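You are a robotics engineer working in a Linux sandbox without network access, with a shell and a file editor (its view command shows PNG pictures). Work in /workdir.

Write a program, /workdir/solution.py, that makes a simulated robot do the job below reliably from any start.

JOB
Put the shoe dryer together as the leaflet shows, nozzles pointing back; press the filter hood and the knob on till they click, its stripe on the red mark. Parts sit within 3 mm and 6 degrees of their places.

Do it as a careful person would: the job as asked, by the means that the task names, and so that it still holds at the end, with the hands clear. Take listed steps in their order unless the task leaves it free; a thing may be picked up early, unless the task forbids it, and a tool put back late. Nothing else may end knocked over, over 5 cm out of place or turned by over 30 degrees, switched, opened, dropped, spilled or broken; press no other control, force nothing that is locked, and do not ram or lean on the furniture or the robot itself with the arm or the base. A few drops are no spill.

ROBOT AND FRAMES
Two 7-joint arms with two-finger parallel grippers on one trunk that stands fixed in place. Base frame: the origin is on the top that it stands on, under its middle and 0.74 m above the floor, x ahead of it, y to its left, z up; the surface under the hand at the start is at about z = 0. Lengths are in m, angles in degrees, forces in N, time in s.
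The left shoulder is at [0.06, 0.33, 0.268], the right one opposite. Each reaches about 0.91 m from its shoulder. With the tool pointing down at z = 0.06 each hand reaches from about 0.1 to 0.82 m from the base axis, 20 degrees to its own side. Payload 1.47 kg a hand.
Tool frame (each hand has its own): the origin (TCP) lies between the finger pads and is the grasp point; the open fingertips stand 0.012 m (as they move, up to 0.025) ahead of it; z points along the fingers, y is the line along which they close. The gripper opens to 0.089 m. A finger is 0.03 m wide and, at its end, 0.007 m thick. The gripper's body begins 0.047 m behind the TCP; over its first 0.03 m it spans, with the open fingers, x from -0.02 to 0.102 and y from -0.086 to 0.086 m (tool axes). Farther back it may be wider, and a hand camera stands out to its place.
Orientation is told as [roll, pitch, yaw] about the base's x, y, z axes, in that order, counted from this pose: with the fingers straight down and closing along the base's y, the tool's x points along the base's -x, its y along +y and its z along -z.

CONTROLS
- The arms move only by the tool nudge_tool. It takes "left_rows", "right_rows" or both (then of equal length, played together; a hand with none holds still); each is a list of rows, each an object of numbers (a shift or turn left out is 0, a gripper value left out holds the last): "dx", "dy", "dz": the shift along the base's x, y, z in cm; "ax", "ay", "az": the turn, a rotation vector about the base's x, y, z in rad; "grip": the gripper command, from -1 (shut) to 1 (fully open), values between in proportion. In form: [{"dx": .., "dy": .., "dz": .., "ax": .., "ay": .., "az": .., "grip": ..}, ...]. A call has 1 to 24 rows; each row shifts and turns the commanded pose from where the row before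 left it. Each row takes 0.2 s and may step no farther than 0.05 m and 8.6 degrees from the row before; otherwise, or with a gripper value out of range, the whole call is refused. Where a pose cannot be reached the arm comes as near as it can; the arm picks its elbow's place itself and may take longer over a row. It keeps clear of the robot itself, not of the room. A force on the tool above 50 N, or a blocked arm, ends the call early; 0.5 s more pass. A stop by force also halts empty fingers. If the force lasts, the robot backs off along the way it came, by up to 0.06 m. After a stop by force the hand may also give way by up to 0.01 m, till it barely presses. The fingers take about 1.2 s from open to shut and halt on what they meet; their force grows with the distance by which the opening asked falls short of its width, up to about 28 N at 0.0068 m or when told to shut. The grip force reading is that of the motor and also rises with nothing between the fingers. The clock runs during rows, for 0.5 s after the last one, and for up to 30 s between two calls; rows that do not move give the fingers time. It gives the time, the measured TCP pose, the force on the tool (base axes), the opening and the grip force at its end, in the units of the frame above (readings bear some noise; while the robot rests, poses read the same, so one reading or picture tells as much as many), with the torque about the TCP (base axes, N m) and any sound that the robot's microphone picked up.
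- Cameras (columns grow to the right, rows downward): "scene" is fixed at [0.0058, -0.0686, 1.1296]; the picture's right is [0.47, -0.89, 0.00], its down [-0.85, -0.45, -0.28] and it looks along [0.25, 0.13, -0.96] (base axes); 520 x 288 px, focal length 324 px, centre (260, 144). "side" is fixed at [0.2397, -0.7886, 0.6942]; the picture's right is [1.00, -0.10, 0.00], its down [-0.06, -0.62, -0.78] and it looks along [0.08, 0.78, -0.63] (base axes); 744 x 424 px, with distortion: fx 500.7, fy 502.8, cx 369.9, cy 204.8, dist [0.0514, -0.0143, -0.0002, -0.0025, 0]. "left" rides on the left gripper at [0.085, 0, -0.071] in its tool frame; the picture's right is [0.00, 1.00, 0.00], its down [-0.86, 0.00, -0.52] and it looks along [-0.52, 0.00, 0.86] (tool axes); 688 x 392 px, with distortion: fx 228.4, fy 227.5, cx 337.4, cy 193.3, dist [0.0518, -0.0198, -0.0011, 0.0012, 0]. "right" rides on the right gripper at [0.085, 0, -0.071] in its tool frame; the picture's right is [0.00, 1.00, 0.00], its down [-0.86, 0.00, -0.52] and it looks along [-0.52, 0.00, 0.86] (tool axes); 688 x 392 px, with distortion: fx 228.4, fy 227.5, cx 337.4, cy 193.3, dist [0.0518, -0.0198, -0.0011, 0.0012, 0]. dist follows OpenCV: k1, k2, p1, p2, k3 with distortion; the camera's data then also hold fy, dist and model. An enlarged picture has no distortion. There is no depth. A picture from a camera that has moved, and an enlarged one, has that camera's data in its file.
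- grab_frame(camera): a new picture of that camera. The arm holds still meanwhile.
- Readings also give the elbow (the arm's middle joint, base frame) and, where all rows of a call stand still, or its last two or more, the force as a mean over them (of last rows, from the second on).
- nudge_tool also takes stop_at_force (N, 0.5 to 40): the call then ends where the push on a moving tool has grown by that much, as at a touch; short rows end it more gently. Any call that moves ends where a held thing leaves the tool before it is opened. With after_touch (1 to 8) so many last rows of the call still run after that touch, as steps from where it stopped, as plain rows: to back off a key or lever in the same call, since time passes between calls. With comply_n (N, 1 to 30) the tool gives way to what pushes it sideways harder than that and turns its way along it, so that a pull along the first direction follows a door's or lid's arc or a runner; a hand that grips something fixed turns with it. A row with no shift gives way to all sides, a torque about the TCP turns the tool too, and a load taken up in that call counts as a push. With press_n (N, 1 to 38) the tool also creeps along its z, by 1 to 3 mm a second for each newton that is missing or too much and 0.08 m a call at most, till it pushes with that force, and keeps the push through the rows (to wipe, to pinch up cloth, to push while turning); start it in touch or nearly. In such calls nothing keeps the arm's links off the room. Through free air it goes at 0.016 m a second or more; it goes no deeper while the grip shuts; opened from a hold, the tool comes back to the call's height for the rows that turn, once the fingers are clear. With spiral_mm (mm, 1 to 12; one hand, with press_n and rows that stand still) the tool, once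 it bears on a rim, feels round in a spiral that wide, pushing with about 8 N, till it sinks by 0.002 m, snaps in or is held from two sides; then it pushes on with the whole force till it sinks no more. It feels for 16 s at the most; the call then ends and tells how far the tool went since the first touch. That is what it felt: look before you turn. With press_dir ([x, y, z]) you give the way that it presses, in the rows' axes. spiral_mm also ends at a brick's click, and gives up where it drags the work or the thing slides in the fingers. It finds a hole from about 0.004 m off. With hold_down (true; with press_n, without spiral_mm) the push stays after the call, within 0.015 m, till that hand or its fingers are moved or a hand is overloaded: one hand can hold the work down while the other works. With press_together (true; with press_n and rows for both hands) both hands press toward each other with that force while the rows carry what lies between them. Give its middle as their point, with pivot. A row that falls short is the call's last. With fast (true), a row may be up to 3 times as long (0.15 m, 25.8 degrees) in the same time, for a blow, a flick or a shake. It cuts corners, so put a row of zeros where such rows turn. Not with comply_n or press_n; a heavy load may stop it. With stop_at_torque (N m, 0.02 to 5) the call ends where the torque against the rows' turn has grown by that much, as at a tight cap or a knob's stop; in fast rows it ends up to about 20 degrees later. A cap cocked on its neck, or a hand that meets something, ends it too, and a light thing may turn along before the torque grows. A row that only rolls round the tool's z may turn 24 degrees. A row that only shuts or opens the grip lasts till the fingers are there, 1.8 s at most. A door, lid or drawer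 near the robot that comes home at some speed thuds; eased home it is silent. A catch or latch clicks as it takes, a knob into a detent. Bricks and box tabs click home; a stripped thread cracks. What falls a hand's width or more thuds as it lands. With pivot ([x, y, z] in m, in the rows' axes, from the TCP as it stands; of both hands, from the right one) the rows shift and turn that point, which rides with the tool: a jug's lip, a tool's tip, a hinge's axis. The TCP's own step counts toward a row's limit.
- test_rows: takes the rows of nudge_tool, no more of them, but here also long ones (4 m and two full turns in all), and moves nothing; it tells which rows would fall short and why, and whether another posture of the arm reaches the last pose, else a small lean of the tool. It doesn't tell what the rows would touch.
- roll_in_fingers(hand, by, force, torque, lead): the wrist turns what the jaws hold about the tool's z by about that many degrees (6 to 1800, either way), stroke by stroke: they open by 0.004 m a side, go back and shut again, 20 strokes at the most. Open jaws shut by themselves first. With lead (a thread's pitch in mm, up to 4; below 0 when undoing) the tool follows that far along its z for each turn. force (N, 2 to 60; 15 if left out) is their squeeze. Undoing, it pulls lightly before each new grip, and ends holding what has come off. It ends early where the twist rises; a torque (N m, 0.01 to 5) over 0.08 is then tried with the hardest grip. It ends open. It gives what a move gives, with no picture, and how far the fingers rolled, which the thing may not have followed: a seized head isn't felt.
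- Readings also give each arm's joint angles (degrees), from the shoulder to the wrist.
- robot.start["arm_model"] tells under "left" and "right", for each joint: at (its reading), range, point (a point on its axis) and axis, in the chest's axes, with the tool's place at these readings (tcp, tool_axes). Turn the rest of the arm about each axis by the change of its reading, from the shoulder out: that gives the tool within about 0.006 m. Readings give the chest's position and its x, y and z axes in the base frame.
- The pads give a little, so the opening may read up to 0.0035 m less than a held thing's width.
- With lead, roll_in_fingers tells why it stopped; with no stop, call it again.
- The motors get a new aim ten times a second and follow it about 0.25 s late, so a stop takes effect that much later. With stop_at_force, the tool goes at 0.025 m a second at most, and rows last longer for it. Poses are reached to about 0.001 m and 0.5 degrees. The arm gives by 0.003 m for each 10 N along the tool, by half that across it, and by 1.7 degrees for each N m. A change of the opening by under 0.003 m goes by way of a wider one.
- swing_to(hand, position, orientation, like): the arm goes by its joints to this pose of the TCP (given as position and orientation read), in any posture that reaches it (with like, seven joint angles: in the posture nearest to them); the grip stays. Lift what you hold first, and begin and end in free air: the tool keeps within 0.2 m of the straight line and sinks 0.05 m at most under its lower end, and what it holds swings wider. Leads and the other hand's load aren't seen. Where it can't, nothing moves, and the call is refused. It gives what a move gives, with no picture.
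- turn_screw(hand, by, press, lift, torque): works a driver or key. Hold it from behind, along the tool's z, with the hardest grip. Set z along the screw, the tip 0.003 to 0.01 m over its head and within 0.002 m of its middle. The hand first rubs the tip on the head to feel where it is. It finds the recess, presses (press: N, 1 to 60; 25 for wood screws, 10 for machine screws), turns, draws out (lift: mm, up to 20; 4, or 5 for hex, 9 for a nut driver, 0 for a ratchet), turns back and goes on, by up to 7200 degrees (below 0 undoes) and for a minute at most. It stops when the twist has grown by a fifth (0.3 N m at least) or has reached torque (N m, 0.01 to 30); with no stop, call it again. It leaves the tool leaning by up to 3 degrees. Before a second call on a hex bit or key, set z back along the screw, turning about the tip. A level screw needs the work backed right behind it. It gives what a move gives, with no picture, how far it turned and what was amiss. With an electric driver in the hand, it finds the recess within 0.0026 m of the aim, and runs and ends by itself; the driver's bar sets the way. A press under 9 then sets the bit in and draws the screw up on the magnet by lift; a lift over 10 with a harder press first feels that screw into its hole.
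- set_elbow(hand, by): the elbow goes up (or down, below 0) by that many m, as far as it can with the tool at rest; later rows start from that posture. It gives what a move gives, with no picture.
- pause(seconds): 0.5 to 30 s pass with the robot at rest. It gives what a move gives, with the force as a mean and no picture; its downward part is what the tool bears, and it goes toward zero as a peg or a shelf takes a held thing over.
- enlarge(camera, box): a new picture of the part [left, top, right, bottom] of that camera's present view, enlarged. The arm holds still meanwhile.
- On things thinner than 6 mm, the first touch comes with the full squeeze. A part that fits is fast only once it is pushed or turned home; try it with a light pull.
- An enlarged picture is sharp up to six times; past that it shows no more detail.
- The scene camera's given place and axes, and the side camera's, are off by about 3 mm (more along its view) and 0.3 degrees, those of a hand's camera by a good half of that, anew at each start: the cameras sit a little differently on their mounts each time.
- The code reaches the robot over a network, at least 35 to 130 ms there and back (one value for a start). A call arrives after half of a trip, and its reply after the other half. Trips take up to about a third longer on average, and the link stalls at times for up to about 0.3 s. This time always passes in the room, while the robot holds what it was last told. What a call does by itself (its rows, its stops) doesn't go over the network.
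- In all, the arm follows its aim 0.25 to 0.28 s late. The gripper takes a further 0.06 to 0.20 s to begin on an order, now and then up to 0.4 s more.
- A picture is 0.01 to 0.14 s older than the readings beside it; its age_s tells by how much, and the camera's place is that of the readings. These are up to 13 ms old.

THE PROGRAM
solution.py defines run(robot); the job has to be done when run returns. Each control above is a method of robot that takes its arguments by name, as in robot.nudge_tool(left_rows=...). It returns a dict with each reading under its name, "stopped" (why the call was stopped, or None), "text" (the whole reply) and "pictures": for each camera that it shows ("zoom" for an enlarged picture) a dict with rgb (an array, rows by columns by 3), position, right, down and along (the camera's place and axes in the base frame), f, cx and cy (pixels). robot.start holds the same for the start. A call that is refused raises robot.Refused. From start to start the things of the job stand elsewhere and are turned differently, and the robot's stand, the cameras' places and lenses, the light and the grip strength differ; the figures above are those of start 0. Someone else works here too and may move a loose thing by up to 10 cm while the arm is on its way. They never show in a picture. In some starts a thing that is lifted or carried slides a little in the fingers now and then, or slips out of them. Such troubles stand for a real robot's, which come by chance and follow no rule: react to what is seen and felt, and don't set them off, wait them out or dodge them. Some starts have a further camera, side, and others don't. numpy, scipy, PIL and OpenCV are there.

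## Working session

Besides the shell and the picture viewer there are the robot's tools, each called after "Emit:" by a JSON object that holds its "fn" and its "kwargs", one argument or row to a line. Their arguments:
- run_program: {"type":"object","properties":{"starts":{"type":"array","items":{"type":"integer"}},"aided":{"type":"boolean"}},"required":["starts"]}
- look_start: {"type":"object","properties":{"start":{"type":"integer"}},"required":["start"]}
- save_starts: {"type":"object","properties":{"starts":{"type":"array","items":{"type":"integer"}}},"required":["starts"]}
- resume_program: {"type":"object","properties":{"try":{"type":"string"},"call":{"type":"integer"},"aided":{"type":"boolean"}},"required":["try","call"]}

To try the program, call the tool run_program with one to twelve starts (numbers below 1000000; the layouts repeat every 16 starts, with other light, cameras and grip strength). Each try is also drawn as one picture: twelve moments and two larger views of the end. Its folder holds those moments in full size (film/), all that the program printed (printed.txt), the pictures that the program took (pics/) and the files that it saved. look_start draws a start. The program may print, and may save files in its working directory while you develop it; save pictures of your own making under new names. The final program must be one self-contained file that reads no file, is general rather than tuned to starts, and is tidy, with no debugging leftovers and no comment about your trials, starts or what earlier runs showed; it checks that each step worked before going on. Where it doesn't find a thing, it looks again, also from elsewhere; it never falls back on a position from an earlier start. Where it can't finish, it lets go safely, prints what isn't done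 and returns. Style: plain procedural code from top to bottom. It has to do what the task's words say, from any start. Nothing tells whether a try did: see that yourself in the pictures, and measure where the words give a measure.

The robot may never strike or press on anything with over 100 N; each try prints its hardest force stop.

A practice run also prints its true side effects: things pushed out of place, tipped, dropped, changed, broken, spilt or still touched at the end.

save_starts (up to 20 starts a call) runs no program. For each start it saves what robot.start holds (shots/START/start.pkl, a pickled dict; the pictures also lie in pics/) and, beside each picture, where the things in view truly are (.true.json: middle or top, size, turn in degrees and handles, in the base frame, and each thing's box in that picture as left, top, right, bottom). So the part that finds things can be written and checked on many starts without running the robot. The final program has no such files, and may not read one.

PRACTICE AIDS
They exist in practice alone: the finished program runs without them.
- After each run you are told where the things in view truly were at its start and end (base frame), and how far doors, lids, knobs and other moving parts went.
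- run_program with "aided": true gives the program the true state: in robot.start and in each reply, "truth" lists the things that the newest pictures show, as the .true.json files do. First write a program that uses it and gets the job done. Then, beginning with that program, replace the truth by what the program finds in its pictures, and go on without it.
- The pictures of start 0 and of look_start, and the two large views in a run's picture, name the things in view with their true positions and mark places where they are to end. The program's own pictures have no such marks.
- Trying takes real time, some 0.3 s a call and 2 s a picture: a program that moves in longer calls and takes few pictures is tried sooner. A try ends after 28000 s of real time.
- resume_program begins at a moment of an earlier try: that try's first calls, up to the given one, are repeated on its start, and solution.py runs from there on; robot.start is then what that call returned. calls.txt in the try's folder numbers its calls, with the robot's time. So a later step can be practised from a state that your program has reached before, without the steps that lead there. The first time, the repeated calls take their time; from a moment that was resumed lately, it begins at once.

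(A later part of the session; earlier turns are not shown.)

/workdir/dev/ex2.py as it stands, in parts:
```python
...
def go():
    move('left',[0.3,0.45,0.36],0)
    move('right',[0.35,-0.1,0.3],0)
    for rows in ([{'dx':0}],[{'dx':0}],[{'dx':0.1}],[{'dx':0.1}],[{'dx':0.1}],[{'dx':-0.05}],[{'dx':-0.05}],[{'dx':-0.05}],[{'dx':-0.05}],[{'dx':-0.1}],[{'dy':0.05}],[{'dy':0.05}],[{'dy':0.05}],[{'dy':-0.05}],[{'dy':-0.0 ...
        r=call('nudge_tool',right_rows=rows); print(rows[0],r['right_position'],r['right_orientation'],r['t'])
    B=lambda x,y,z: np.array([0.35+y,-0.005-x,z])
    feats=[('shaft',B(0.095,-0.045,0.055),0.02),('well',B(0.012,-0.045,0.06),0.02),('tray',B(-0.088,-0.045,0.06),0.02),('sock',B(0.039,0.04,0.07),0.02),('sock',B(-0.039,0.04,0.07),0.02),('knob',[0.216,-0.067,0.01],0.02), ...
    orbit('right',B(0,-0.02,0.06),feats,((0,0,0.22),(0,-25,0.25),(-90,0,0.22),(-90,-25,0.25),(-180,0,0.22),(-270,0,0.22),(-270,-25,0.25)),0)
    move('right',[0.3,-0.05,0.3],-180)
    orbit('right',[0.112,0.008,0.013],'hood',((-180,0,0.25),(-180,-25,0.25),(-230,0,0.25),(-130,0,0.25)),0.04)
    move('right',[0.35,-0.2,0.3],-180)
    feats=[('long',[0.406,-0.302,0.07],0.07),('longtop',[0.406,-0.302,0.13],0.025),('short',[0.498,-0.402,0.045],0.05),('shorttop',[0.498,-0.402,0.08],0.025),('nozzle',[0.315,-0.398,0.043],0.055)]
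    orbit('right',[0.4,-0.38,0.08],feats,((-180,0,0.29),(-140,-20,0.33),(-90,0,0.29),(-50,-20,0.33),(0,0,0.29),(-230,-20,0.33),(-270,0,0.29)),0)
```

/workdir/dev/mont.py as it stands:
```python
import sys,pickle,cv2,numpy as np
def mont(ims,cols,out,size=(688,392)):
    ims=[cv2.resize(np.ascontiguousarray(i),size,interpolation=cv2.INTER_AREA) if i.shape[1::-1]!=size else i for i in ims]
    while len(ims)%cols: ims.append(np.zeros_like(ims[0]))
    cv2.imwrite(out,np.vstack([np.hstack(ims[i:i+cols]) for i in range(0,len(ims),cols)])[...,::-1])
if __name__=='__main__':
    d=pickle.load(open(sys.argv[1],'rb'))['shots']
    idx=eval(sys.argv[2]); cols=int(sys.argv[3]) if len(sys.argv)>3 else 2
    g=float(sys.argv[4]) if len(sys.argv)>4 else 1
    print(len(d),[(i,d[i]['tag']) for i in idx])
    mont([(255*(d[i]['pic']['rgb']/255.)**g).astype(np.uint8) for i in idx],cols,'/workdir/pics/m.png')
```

Emit:
{"fn": "run_program", "kwargs": {
  "starts": [2],
  "aided": true
}}

```text
start 2: the program ran to its end; ended at 74 s after 150 calls; force stops 0; side effects: none; picture: runs/006_start2/film.png
truly, at the start (base frame, m): shoe dryer base middle [0.35, -0.005, 0.038], turned -90.0 degrees; short air tube middle [0.188, 0.327, 0.045], turned -155.0 degrees; shoe nozzle middle [0.413, 0.348, 0.043], turned -51.0 degrees; long air tube middle [0.52, 0.312, 0.07], turned 88.0 degrees; shoe nozzle middle [0.323, 0.236, 0.043], turned -84.0 degrees; long air tube middle [0.406, -0.302, 0.07], turned -160.0 degrees; shoe nozzle middle [0.166, -0.235, 0.043], turned 141.0 degrees; short air tube middle [0.498, -0.402, 0.045], turned -34.0 degrees; shoe nozzle middle [0.315, -0.398, 0.043], turned 131.0 degrees; air filter middle [0.133, 0.226, 0.01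], turned -122.0 degrees; scent cartridge middle [0.469, -0.014, 0.02], turned -96.0 degrees; filter hood middle [0.112, 0.008, 0.013], turned 117.0 degrees; timer knob middle [0.216, -0.067, 0.009], turned 34.0 degrees; leaflet middle [0.615, -0.001, 0.133], turned -85.0 degrees
truly, at the end (base frame, m): shoe dryer base middle [0.35, -0.005, 0.038], turned -90.0 degrees; short air tube middle [0.188, 0.327, 0.045], turned -155.0 degrees; shoe nozzle middle [0.413, 0.348, 0.043], turned -51.0 degrees; long air tube middle [0.52, 0.312, 0.07], turned 88.0 degrees; shoe nozzle middle [0.323, 0.236, 0.043], turned -84.0 degrees; long air tube middle [0.406, -0.302, 0.07], turned -160.0 degrees; shoe nozzle middle [0.166, -0.235, 0.043], turned 141.0 degrees; short air tube middle [0.498, -0.402, 0.045], turned -34.0 degrees; shoe nozzle middle [0.315, -0.398, 0.043], turned 131.0 degrees; air filter middle [0.133, 0.226, 0.01], turned -122.0 degrees; scent cartridge middle [0.469, -0.014, 0.02], turned -96.0 degrees; filter hood middle [0.112, 0.008, 0.013], turned 117.0 degrees; timer knob middle [0.216, -0.067, 0.009], turned 34.0 degrees; new brush middle [0.41, -0.515, 0.063], turned 0.0 degrees; wheel cradle middle [0.41, -0.515, 0.013], turned -90.0 degrees; end cap middle [0.285, -0.66, 0.095], turned 90.0 degrees
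ed': None, 'text': 'every row is in reach', 'every row is in reach': '', 'truth': [{'name': 'shoe dryer base', 'centre': [0.35, -0.005, 0.038], 'size': [0.31, 0.164, 0.076], 'yaw': -90.0, 'tilt': 0, 'foot_top_z': [0.0, 0.076]}, {'name': 'short air tube', 'centre': [0.188, 0.327, 0.045], 'size': [0.034, 0.048, 0.089], 'yaw': -155.0, 'tilt': 0, 'foot_top_z': [0.0, 0.089]}, {'name': 'shoe nozzle', 'centre': [0.413, 0.348, 0.043], 'size': [0.043, 0.091, 0.085], 'yaw': -51.0, 'tilt': 0, 'foot_top_z': [0.0, 0.085]}, {'name': 'long air tube', 'centre': [0.52, 0.312, 0.07], 'size': [0.034, 0.048, 0.139], 'yaw': 88.0, 'tilt': 0, 'foot_top_z': [0.0, 0.139]}, {'name': 'shoe nozzle', 'centre': [0.323, 0.236, 0.043], 'size': [0.043, 0.091, 0.085], 'yaw': -84.0, 'tilt': 0, 'foot_top_z': [0.0, 0.085]}, {'name': 'long air tube', 'centre': [0.406, -0.302, 0.07], 'size': [0.034, 0.048, 0.139], 'yaw': -160.0, 'tilt': 0, 'foot_top_z': [0.0, 0.139]}, {'name': 'shoe nozzle', 'centre': [0.166, -0.235, 0.043], 'size': [0.043, 0.091, 0.085], 'yaw': 141.0, 'tilt': 0, 'foot_top_z': [0.0, 0.085]}, {'name': 'short air tube', 'centre': [0.498, -0.402, 0.045], 'size': [0.034, 0.048, 0.089], 'yaw': -34.0, 'tilt': 0, 'foot_top_z': [0.0, 0.089]}, {'name': 'shoe nozzle', 'centre': [0.315, -0.398, 0.043], 'size': [0.043, 0.091, 0.085], 'yaw': 131.0, 'tilt': 0, 'foot_top_z': [0.0, 0.085]}, {'name': 'air filter', 'centre': [0.133, 0.226, 0.01], 'size': [0.07, 0.04, 0.02], 'yaw': -122.0, 'tilt': 0, 'foot_top_z': [0.0, 0.02]}, {'name': 'scent cartridge', 'centre': [0.469, -0.014, 0.02], 'size': [0.025, 0.025, 0.04], 'yaw': -96.0, 'tilt': 0, 'foot_top_z': [0.0, 0.04]}, {'name': 'filter hood', 'centre': [0.112, 0.008, 0.013], 'size': [0.083, 0.053, 0.025], 'yaw': 117.0, 'tilt': 0, 'foot_top_z': [0.0, 0.025]}, {'name':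 'timer knob', 'centre': [0.216, -0.067, 0.009], 'size': [0.032, 0.032, 0.018], 'yaw': 34.0, 'tilt': 0, 'foot_top_z': [0.0, 0.018]}, {'name': 'new brush', 'centre': [0.41, -0.515, 0.063], 'size': [0.109, 0.109, 0.036], 'yaw': 0.0, 'tilt': 90, 'foot_top_z': [0.008, 0.117]}, {'name': 'wheel cradle', 'centre': [0.41, -0.515, 0.013], 'size': [0.064, 0.1, 0.026], 'yaw': -90.0, 'tilt': 0, 'foot_top_z': [0.0, 0.026]}, {'name': 'end cap', 'centre': [0.285, -0.66, 0.095], 'size': [0.028, 0.028, 0.024], 'yaw': 90.0, 'tilt': 90, 'foot_top_z': [0.081, 0.109]}]}
right [ 0.4    -0.4449  0.2572] -270 0 err [-0.4    -0.1753  0.861 ] [-0.  -0.1 -0.1] [92.2, 44.4, -126.5, 131.9, 34.8, 80.3, 39.6] 73.8
```

```bash
cd /workdir; cut -c1-330 runs/006_start2/printed.txt | head -50
```

```text
left [0.3  0.45 0.36] 0 0 err [ 0.2  1.  -1. ] [-0.3 -0.2 -0. ] [47.6, -62.4, -36.3, 126.5, -33.1, 107.1, -162.3] 2.0
right [ 0.35 -0.1   0.3 ] 0 0 err [ 0.1 -0.1  1.1] [-0.1  0.   0. ] [59.3, -22.3, -17.5, 125.8, -6.8, 75.7, -135.2] 3.0
{'dx': 0} [0.3496, -0.1002, 0.3006] [0.0, 0.0, 0.0] 3.8
{'dx': 0} [0.3496, -0.1002, 0.3006] [0.0, 0.0, 0.0] 4.5
{'dx': 0.1} [0.3509, -0.1002, 0.3003] [0.0, 0.0, 0.0] 5.3
{'dx': 0.1} [0.3522, -0.1004, 0.3004] [0.0, 0.0, 0.0] 6.1
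{'dx': 0.1} [0.3532, -0.1, 0.3003] [0.0, 0.0, 0.0] 6.9
{'dx': -0.05} [0.3521, -0.1001, 0.3004] [0.0, 0.0, 0.0] 7.7
{'dx': -0.05} [0.3521, -0.1002, 0.3003] [0.0, 0.0, 0.0] 8.5
{'dx': -0.05} [0.3511, -0.1002, 0.3003] [0.0, 0.0, 0.0] 9.3
{'dx': -0.05} [0.3511, -0.1002, 0.3002] [0.0, 0.0, 0.0] 10.1
{'dx': -0.1} [0.3499, -0.1001, 0.3002] [0.0, 0.0, 0.0] 10.9
{'dy': 0.05} [0.3499, -0.1001, 0.3001] [0.0, 0.0, 0.0] 11.7
{'dy': 0.05} [0.3502, -0.0993, 0.3001] [0.0, 0.0, 0.0] 12.5
{'dy': 0.05} [0.3503, -0.0994, 0.3002] [0.0, 0.0, 0.0] 13.2
{'dy': -0.05} [0.3503, -0.0994, 0.3002] [0.0, 0.0, 0.0] 14.0
{'dy': -0.05} [0.3503, -0.0994, 0.3002] [0.0, 0.0, 0.0] 14.8
{'dy': -0.05} [0.3502, -0.1004, 0.3003] [0.0, 0.0, 0.0] 15.6
{'dz': -1} [0.35, -0.1004, 0.2904] [0.0, 0.0, -0.1] 16.4
{'dz': -1} [0.35, -0.1002, 0.2793] [0.0, 0.0, 0.0] 17.1
{'dz': -1} [0.3495, -0.1011, 0.2694] [0.0, 0.0, 0.0] 17.9
{'dz': 3} [0.3505, -0.1007, 0.3] [0.1, -0.1, 0.0] 18.7
{'dz': 0} [0.3505, -0.1006, 0.2998] [0.0, 0.0, 0.0] 20.3
TEST 0 0 {'stopped': None, 'text': 'every row is in reach', 'every row is in reach': '', 'truth': [{'name': 'shoe dryer base', 'centre': [0.35, -0.005, 0.038], 'size': [0.31, 0.164, 0.076], 'yaw': -90.0, 'tilt': 0, 'foot_top_z': [0.0, 0.076]}, {'name': 'short air tube', 'centre': [0.188, 0.327, 0.045], 'size': [0.034, 0.048, 0.0
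right [ 0.3013 -0.005   0.1773] 0 0 err [-1.064  -0.2    -0.6192] [-0.1  0.   0. ] [63.8, -8.8, -10.0, 135.3, -2.0, 53.5, -124.8] 21.9
TEST 0 -25 {'stopped': None, 'text': 'every row is in reach', 'every row is in reach': '', 'truth': [{'name': 'shoe dryer base', 'centre': [0.35, -0.005, 0.038], 'size': [0.31, 0.164, 0.076], 'yaw': -90.0, 'tilt': 0, 'foot_top_z': [0.0, 0.076]}, {'name': 'short air tube', 'centre': [0.188, 0.327, 0.045], 'size': [0.034, 0.048, 0
right [ 0.2295 -0.005   0.1709] 0 -25 err [ 1.434  -0.6     1.9977] [ 0.54 -0.2  -0.05] [63.3, -21.0, 9.9, 151.2, -29.3, 45.2, -87.0] 23.9
TEST -90 0 {'stopped': None, 'text': 'every row is in reach', 'every row is in reach': '', 'truth': [{'name': 'shoe dryer base', 'centre': [0.35, -0.005, 0.038], 'size': [0.31, 0.164, 0.076], 'yaw': -90.0, 'tilt': 0, 'foot_top_z': [0.0, 0.076]}, {'name': 'short air tube', 'centre': [0.188, 0.327, 0.045], 'size': [0.034, 0.048, 0
right [0.33   0.0237 0.1773] -90 0 err [-0.1     0.164  -0.8192] [0.1 0.4 0.1] [50.1, -1.1, 2.5, 127.0, 0.5, 54.2, -37.9] 27.4
TEST -90 -25 {'stopped': None, 'text': 'every row is in reach', 'every row is in reach': '', 'truth': [{'name': 'shoe dryer base', 'centre': [0.35, -0.005, 0.038], 'size': [0.31, 0.164, 0.076], 'yaw': -90.0, 'tilt': 0, 'foot_top_z': [0.0, 0.076]}, {'name': 'short air tube', 'centre': [0.188, 0.327, 0.045], 'size': [0.034, 0.048,
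right [0.33   0.0955 0.1709] -90 -25 err [-0.6     0.166   0.2977] [ 0.2 -0.  -0. ] [61.7, 27.5, 1.6, 88.3, -11.6, 86.8, -23.8] 29.4
TEST -180 0 {'stopped': None, 'text': 'every row is in reach', 'every row is in reach': '', 'truth': [{'name': 'shoe dryer base', 'centre': [0.35, -0.005, 0.038], 'size': [0.31, 0.164, 0.076], 'yaw': -90.0, 'tilt': 0, 'foot_top_z': [0.0, 0.076]}, {'name': 'short air tube', 'centre': [0.188, 0.327, 0.045], 'size': [0.034, 0.048, 
right [ 0.3587 -0.005   0.1773] -180 0 err [ 0.464  -0.4    -0.2192] [0.2 0.  0.2] [53.8, -2.0, -6.5, 128.0, -0.1, 53.8, 47.2] 33.1
TEST -270 0 {'stopped': None, 'text': 'every row is in reach', 'every row is in reach': '', 'truth': [{'name': 'shoe dryer base', 'centre': [0.35, -0.005, 0.038], 'size': [0.31, 0.164, 0.076], 'yaw': -90.0, 'tilt': 0, 'foot_top_z': [0.0, 0.076]}, {'name': 'short air tube', 'centre': [0.188, 0.327, 0.045], 'size': [0.034, 0.048, 
right [ 0.33   -0.0337  0.1773] -270 0 err [-1.      0.536  -0.2192] [0.  0.  0.1] [47.5, -9.6, 0.3, 136.1, 0.1, 53.4, 137.7] 36.5
TEST -270 -25 {'stopped': None, 'text': 'every row is in reach', 'every row is in reach': '', 'truth': [{'name': 'shoe dryer base', 'centre': [0.35, -0.005, 0.038], 'size': [0.31, 0.164, 0.076], 'yaw': -90.0, 'tilt': 0, 'foot_top_z': [0.0, 0.076]}, {'name': 'short air tube', 'centre': [0.188, 0.327, 0.045], 'size': [0.034, 0.048
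right [ 0.33   -0.1055  0.1709] -270 -25 err [-0.8    -1.266   0.0977] [0.1  0.27 0.23] [50.7, -29.6, -21.4, 158.5, 18.5, 37.9, 107.1] 38.4
right [ 0.3  -0.05  0.3 ] -180 0 err [ 1.4 -0.4  0.4] [-0.  -0.3 -0.1] [68.6, -22.5, -16.1, 126.2, -6.5, 75.3, 55.3] 41.9
TEST -180 0 {'stopped': None, 'text': 'every row is in reach', 'every row is in reach': '', 'truth': [{'name': 'shoe dryer base', 'centre': [0.35, -0.005, 0.038], 'size': [0.31, 0.164, 0.076], 'yaw': -90.0, 'tilt': 0, 'foot_top_z': [0.0, 0.076]}, {'name': 'short air tube', 'centre': [0.188, 0.327, 0.045], 'size': [0.034, 0.048, 
right [0.1562 0.008  0.156 ] -180 0 err [-1.6454 -0.8    -1.2991] [ 0.1  0.3 -0.3] [76.9, -17.4, -2.7, 147.5, -0.7, 49.8, 75.1] 43.7
TEST -180 -25 {'stopped': None, 'text': 'every row is in reach', 'every row is in reach': '', 'truth': [{'name': 'shoe dryer base', 'centre': [0.35, -0.005, 0.038], 'size': [0.31, 0.164, 0.076], 'yaw': -90.0, 'tilt': 0, 'foot_top_z': [0.0, 0.076]}, {'name': 'short air tube', 'centre': [0.188, 0.327, 0.045], 'size': [0.034, 0.048
right [0.2125 0.008  0.1239] -180 -25 err [ 2.166   1.8    -0.0023] [0.09 0.1  0.36] [72.6, 1.6, -18.2, 133.5, 23.4, 62.4, 39.8] 45.2
TEST -230 0 {'stopped': None, 'text': 'every row is in reach', 'every row is in reach': '', 'truth': [{'name': 'shoe dryer base', 'centre': [0.35, -0.005, 0.038], 'size': [0.31, 0.164, 0.076], 'yaw': -90.0, 'tilt': 0, 'foot_top_z': [0.0, 0.076]}, {'name': 'short air tube', 'centre': [0.188, 0.327, 0.045], 'size': [0.034, 0.048, 
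right [ 0.1404 -0.0259  0.156 ] -230 0 err [-0.0404 -0.8061 -0.7991] [-0.1  -0.35 -0.3 ] [68.4, -25.5, 7.0, 153.9, 3.4, 51.5, 122.9] 47.4
TEST -130 0 {'stopped': None, 'text': 'every row is in reach', 'every row is in reach': '', 'truth': [{'name': 'shoe dryer base', 'centre': [0.35, -0.005, 0.038], 'size': [0.31, 0.164, 0.076], 'yaw': -90.0, 'tilt': 0, 'foot_top_z': [0.0, 0.076]}, {'name': 'short air tube', 'centre': [0.188, 0.327, 0.045], 'size': [0.034, 0.048, 
right [0.1404 0.0419 0.156 ] -130 0 err [-0.6404  0.8061  1.1009] [-0.41 -0.18  0.1 ] [82.4, -11.2, -4.3, 141.3, -1.4, 50.3, 29.1] 50.7
right [ 0.35 -0.2   0.3 ] -180 0 err [ 0.6 -1.7  1.6] [0.3 0.3 0.1] [55.4, -35.3, -24.1, 133.3, -13.5, 80.0, 37.6] 53.1
TEST -180 0 {'stopped': None, 'text': 'every row is in reach', 'every row is in reach': '', 'truth': [{'name': 'shoe dryer base', 'centre': [0.35, -0.005, 0.038], 'size': [0.31, 0.164, 0.076], 'yaw': -90.0, 'tilt': 0, 'foot_top_z': [0.0, 0.076]}, {'name': 'short air tube', 'centre': [0.188, 0.327, 0.045], 'size': [0.034, 0.048, 
right [ 0.4649 -0.38    0.2572] -180 0 err [ 0.5753 -0.1    -1.439 ] [ 0.2 -0.1  0.3] [54.3, -23.2, -54.0, 125.0, -19.6, 70.2, 9.2] 55.0
TEST -140 -20 {'stopped': None, 'text': 'every row is in reach', 'every row is in reach': '', 'truth': [{'name': 'shoe dryer base', 'centre': [0.35, -0.005, 0.038], 'size': [0.31, 0.164, 0.076], 'yaw': -90.0, 'tilt': 0, 'foot_top_z': [0.0, 0.076]}, {'name': 'short air tube', 'centre': [0.188, 0.327, 0.045], 'size': [0.034, 0.048
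```

```bash
cd /workdir; python3 - <<'E'
import pickle,sys
sys.path.insert(0,'dev')
from mont import *
d=pickle.load(open('runs/006_start2/shots.pkl','rb'))['shots']
print(len(d)); 
from collections import defaultdict
I=defaultdict(list)
for i,s in enumerate(d): I[s['tag']].append(i)
print(dict(I))
g=lambda i:(255*(d[i]['pic']['rgb']/255.)**0.6).astype(np.uint8)
mont([g(i) for i in (0,7,21,1,2,9,3,10,31,5,6,13)],3,'pics/m.png',(640,364))
idx=I['hood'][:3]+I['longtop'][:2]+I['long'][1:2]+I['nozzle'][:6]
mont([g(i) for i in idx],3,'pics/m2.png',(640,364))
E
```

```text
88
{'shaft': [0, 7, 14, 21, 28, 35, 42], 'well': [1, 8, 15, 22, 29, 36, 43], 'tray': [2, 9, 16, 23, 30, 37, 44], 'sock': [3, 4, 10, 11, 17, 18, 24, 25, 31, 32, 38, 39, 45, 46], 'knob': [5, 12, 19, 26, 33, 40, 47], 'cart': [6, 13, 20, 27, 34, 41, 48], 'hood': [49, 50, 51, 52], 'long': [53, 58, 63, 68, 73, 78, 83], 'longtop': [54, 59, 64, 69, 74, 79, 84], 'short': [55, 60, 65, 70, 75, 80, 85], 'shorttop': [56, 61, 66, 71, 76, 81, 86], 'nozzle': [57, 62, 67, 72, 77, 82, 87]}
```

View /workdir/pics/m.png

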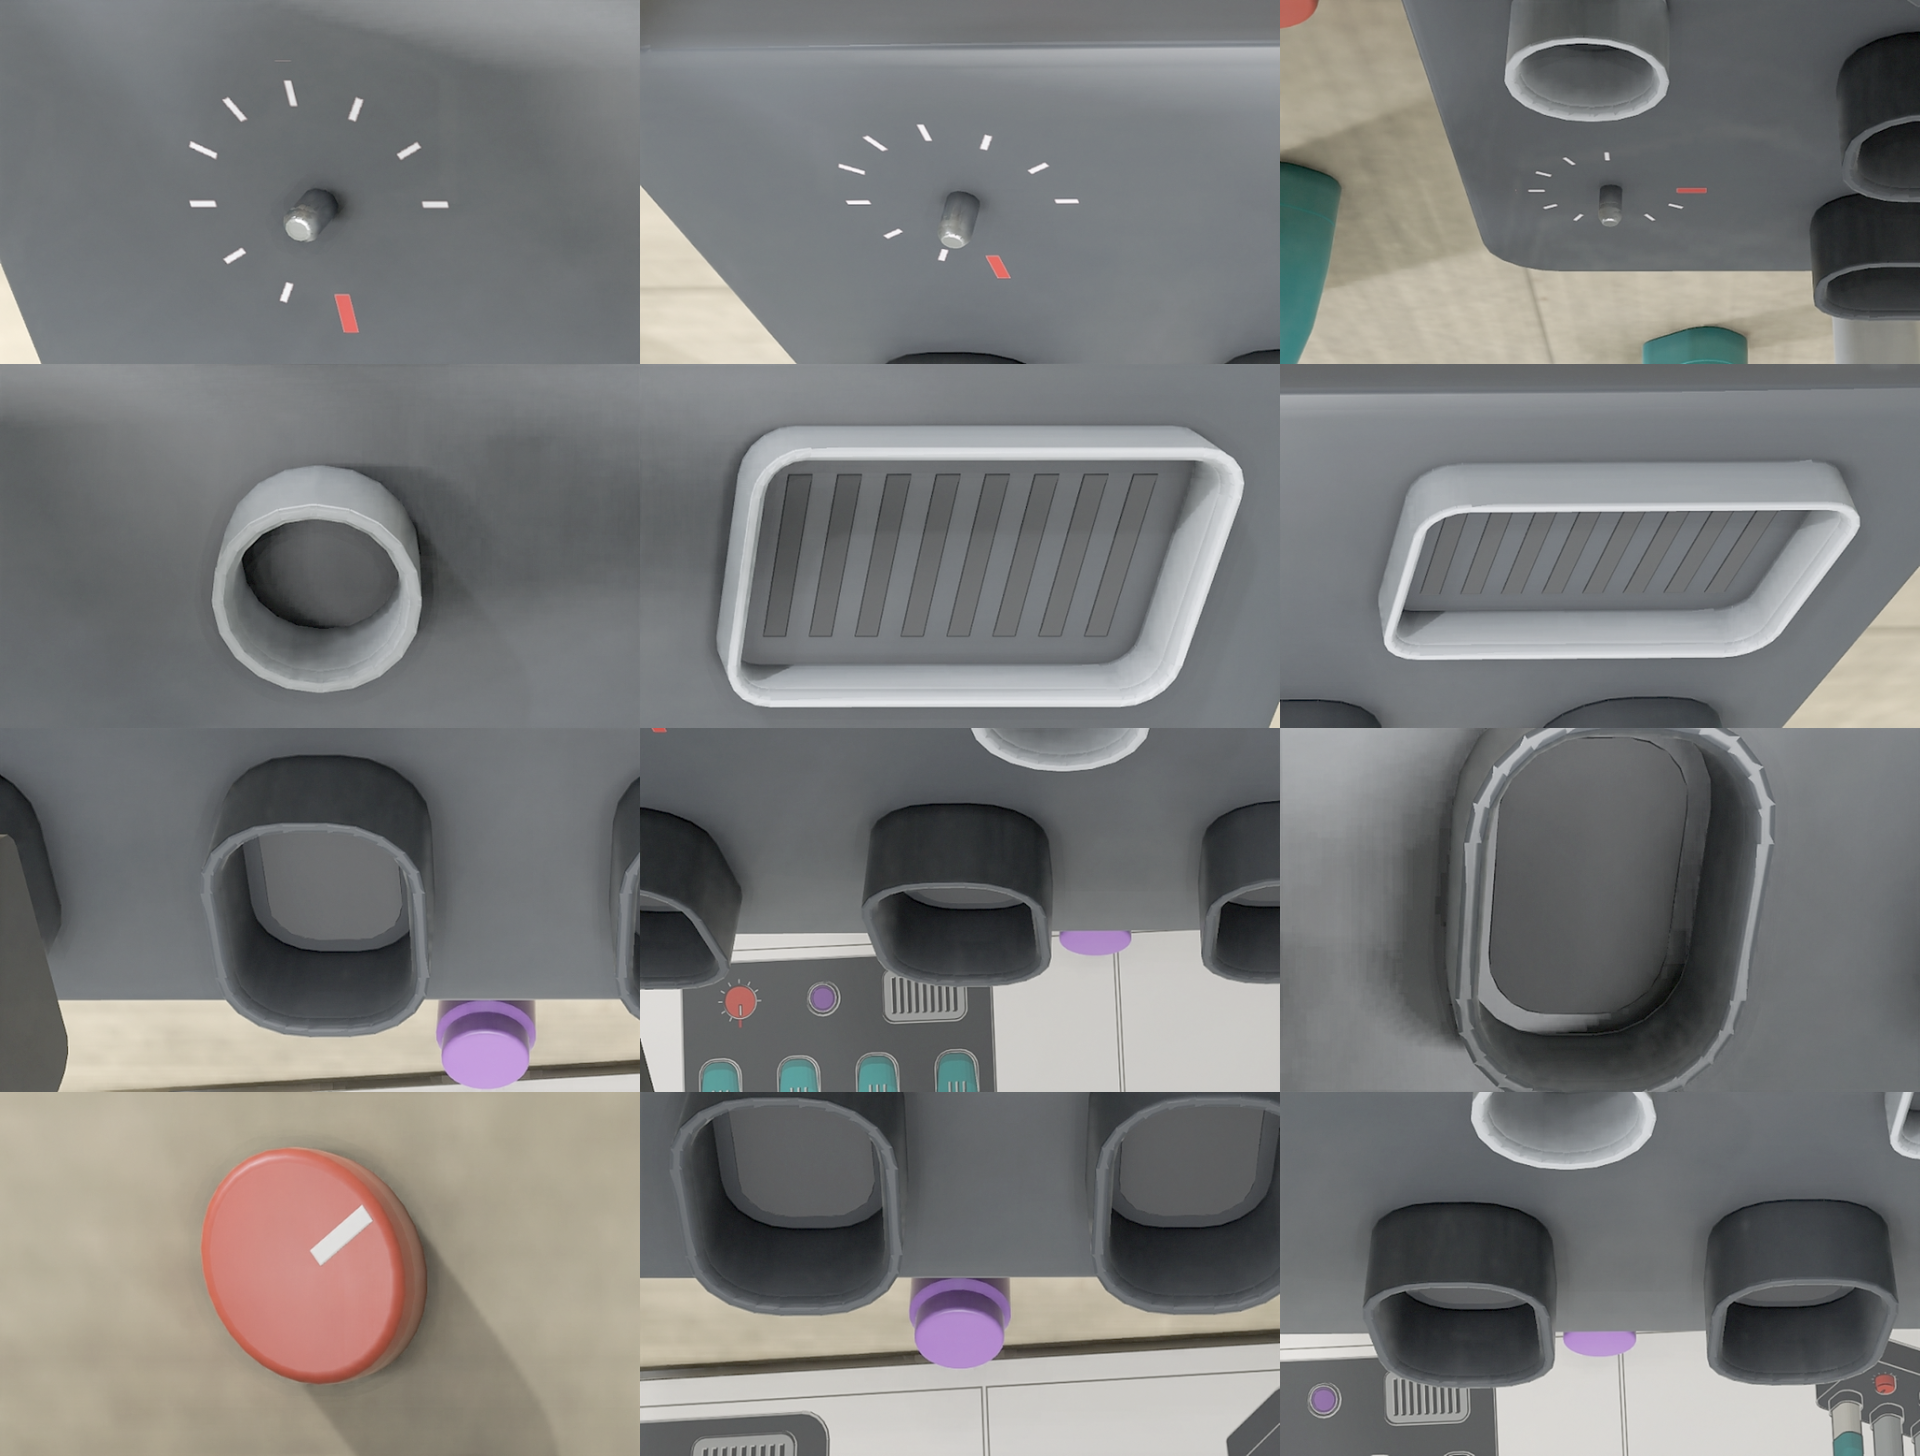

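View /workdir/pics/m2.png

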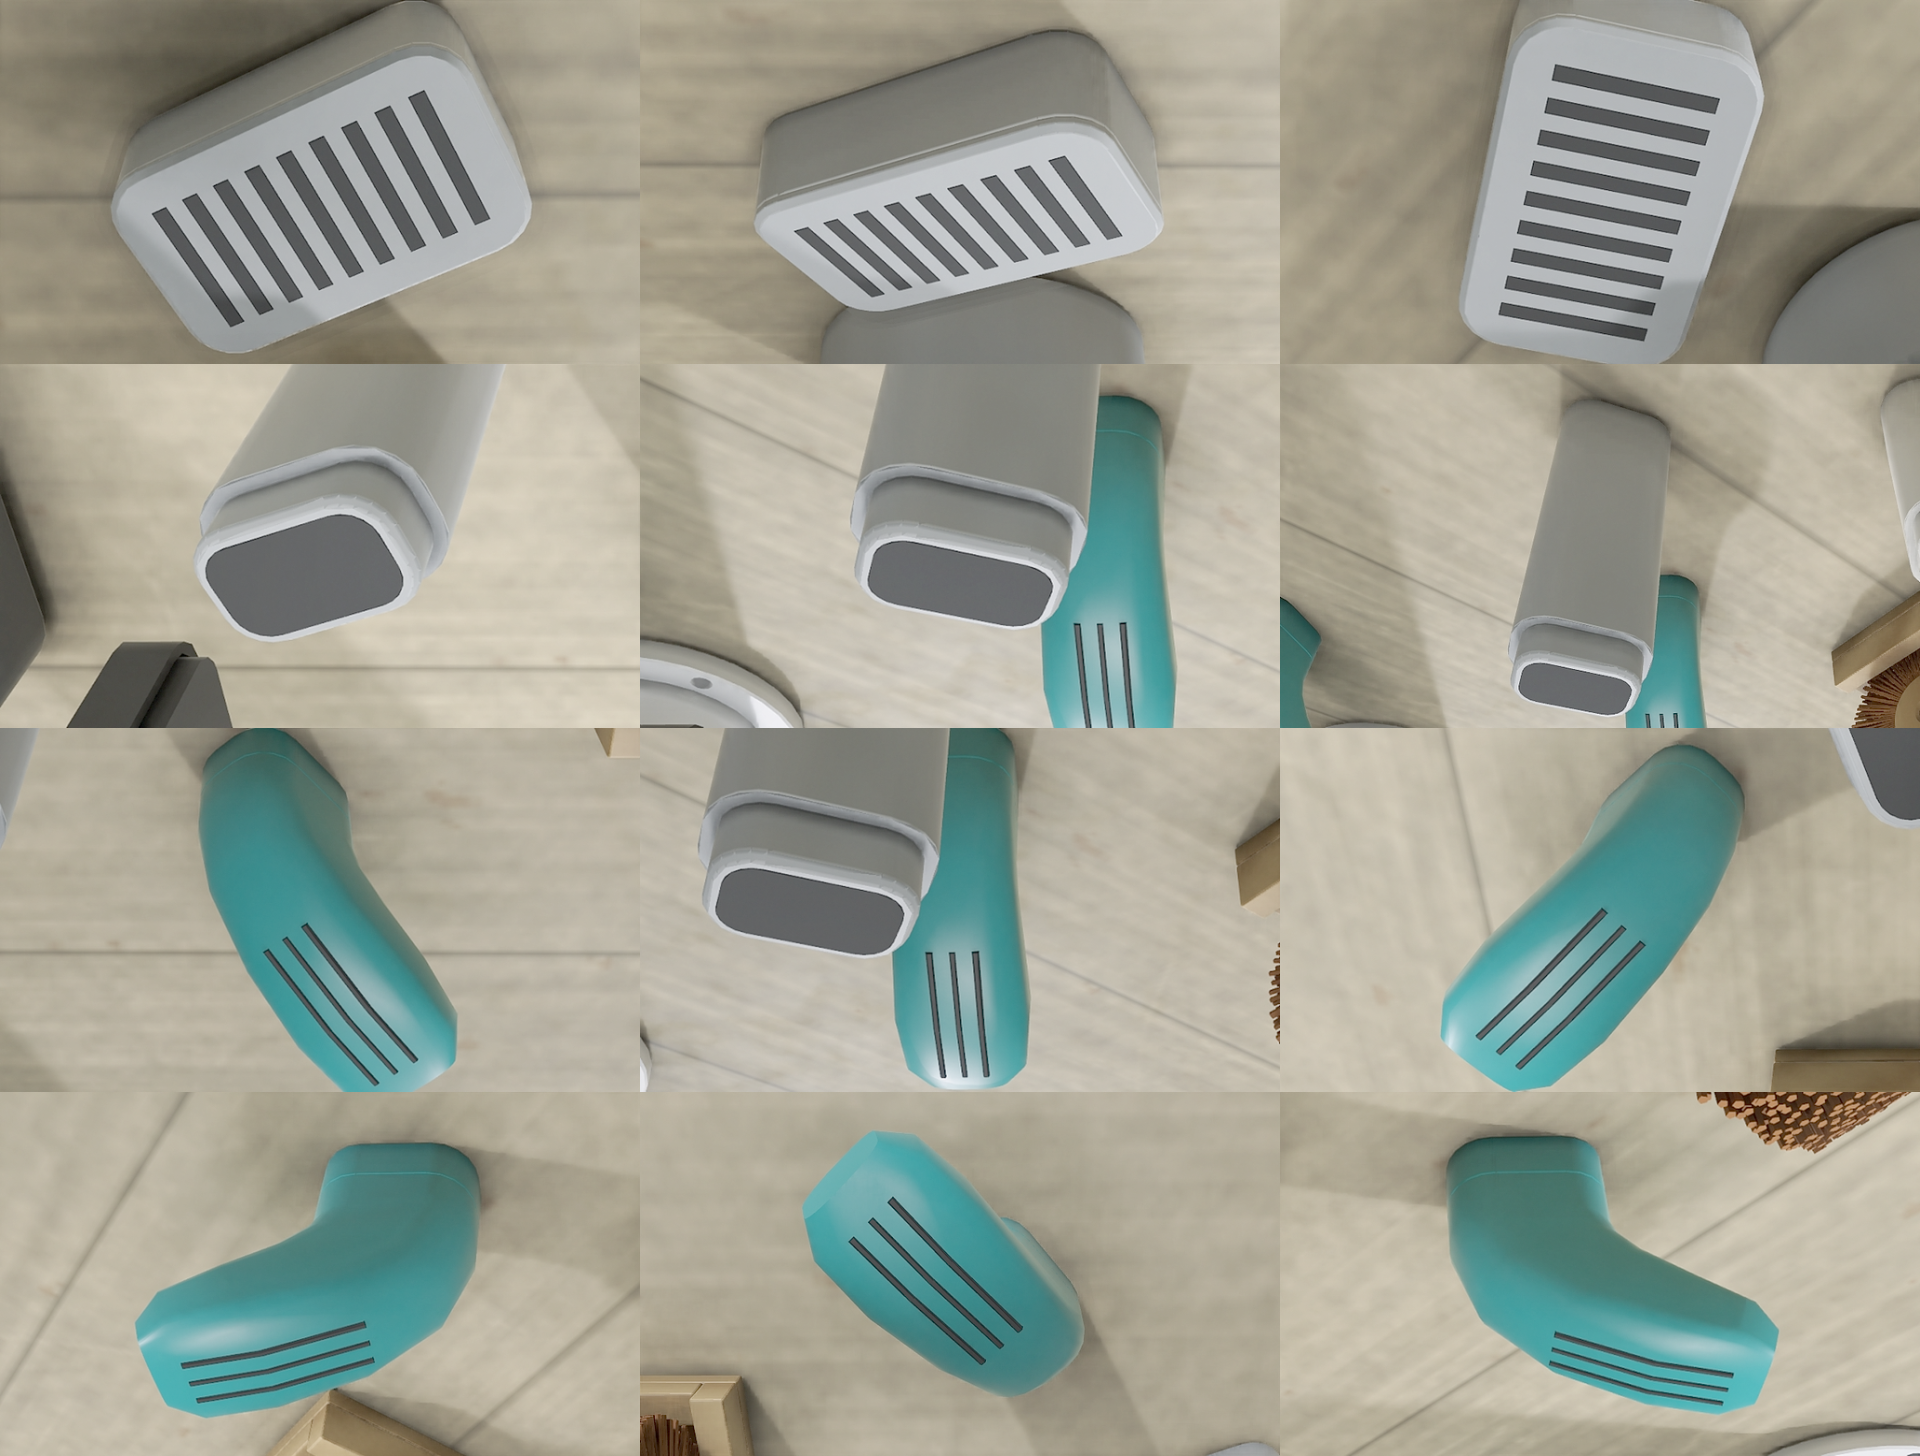

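```bash
cd /workdir/dev && cat > geo0.py <<'E'
import pickle,cv2,numpy as np
from scipy.spatial.transform import Rotation as Rot
np.set_printoptions(precision=4,suppress=True,linewidth=200)
def load(run): return pickle.load(open(f'/workdir/runs/{run}/shots.pkl','rb'))['shots']
def proj(pic,P):
    v=P-pic['position']; z=v@pic['along']
    return np.stack([pic['cx']+pic['f']*(v@pic['right'])/z,pic['cy']+pic['f']*(v@pic['down'])/z],-1)
def W(pose,P):
    x,y,a=pose; c,s=np.cos(np.radians(a)),np.sin(np.radians(a))
    return np.stack([x+c*P[...,0]-s*P[...,1],y+s*P[...,0]+c*P[...,1],P[...,2]],-1)
def ortho(pic,pose,z,xr,yr,res):
    xs=np.arange(xr[0],xr[1],res); ys=np.arange(yr[1],yr[0],-res)
    X,Y=np.meshgrid(xs,ys); uv=proj(pic,W(pose,np.stack([X,Y,X*0+z],-1))).astype(np.float32)
    return cv2.remap(pic['rgb'],uv[...,0],uv[...,1],cv2.INTER_LINEAR)
def grid(im,xr,yr,res,step):
    im=im.copy()
    for x in np.arange(np.ceil(xr[0]/step)*step,xr[1],step):
        u=int(round((x-xr[0])/res)); im[::4,min(u,im.shape[1]-1)]=(255,255,0); cv2.putText(im,'%d'%round(x*1000),(u+2,12),0,0.4,(255,255,0))
    for y in np.arange(np.ceil(yr[0]/step)*step,yr[1],step):
        v=int(round((yr[1]-y)/res)); im[min(v,im.shape[0]-1),::4]=(255,255,0); cv2.putText(im,'%d'%round(y*1000),(2,v-2),0,0.4,(255,255,0))
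    return im
def sweep(shots,pose,zs,xr,yr,res):
    out=[]
    for z in zs:
        G=[]
        for s in shots:
            g=cv2.GaussianBlur(ortho(s['pic'],pose,z,xr,yr,res).astype(np.float32).mean(2),(0,0),3)
            g=g-cv2.GaussianBlur(g,(0,0),12); G.append((g/np.linalg.norm(g)).ravel())
        G=np.array(G); out.append((G@G.T).mean())
    return np.array(out)
gam=lambda im,g=0.6:(255*(im/255.)**g).astype(np.uint8)
if __name__=='__main__':
    a=load('005_start2'); d=load('006_start2')
    B=(0.35,-0.005,-90)
    zs=np.arange(0.045,0.085,0.001)
    for nm,idx,xr,yr in (('dial',[0,7,14,21,28],(0.07,0.12),(-0.07,-0.02)),('tray',[2,9,16,23,30,37,44],(-0.135,-0.045),(-0.07,-0.015)),('well',[1,8,15,22,29,36,43],(-0.01,0.035),(-0.065,-0.02))):
        sc=sweep([d[i] for i in idx],B,zs,xr,yr,0.0002); print(nm,zs[sc.argmax()],sc.round(2))
    xr,yr=(-0.16,0.16),(-0.09,0.09)
    ims=[grid(gam(ortho(a[i]['pic'],B,z,xr,yr,0.00025)),xr,yr,0.00025,0.01) for i,z in ((4,0.056),(16,0.076))]
    cv2.imwrite('../pics/m.png',np.vstack(ims)[...,::-1])
E
python3 geo0.py
```

```text
dial 0.05600000000000001 [0.2  0.19 0.18 0.18 0.19 0.19 0.19 0.16 0.16 0.2  0.33 0.54 0.43 0.25 0.18 0.16 0.2  0.2  0.23 0.26 0.27 0.24 0.21 0.21 0.19 0.18 0.19 0.2  0.19 0.19 0.19 0.19 0.2  0.2  0.19 0.18 0.21 0.21 0.22
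 0.23 0.22]
tray 0.06600000000000002 [0.19 0.2  0.2  0.2  0.2  0.21 0.21 0.22 0.22 0.23 0.25 0.25 0.25 0.25 0.26 0.26 0.26 0.27 0.32 0.4  0.54 0.59 0.35 0.22 0.21 0.19 0.18 0.22 0.22 0.23 0.22 0.21 0.21 0.2  0.21 0.2  0.2  0.19 0.17
 0.18 0.17]
well 0.07100000000000002 [0.1  0.13 0.14 0.14 0.13 0.13 0.15 0.18 0.16 0.14 0.14 0.15 0.18 0.15 0.15 0.15 0.14 0.14 0.14 0.14 0.14 0.15 0.17 0.2  0.25 0.39 0.68 0.65 0.21 0.11 0.11 0.13 0.14 0.15 0.14 0.14 0.13 0.13 0.14
 0.14 0.13]
```

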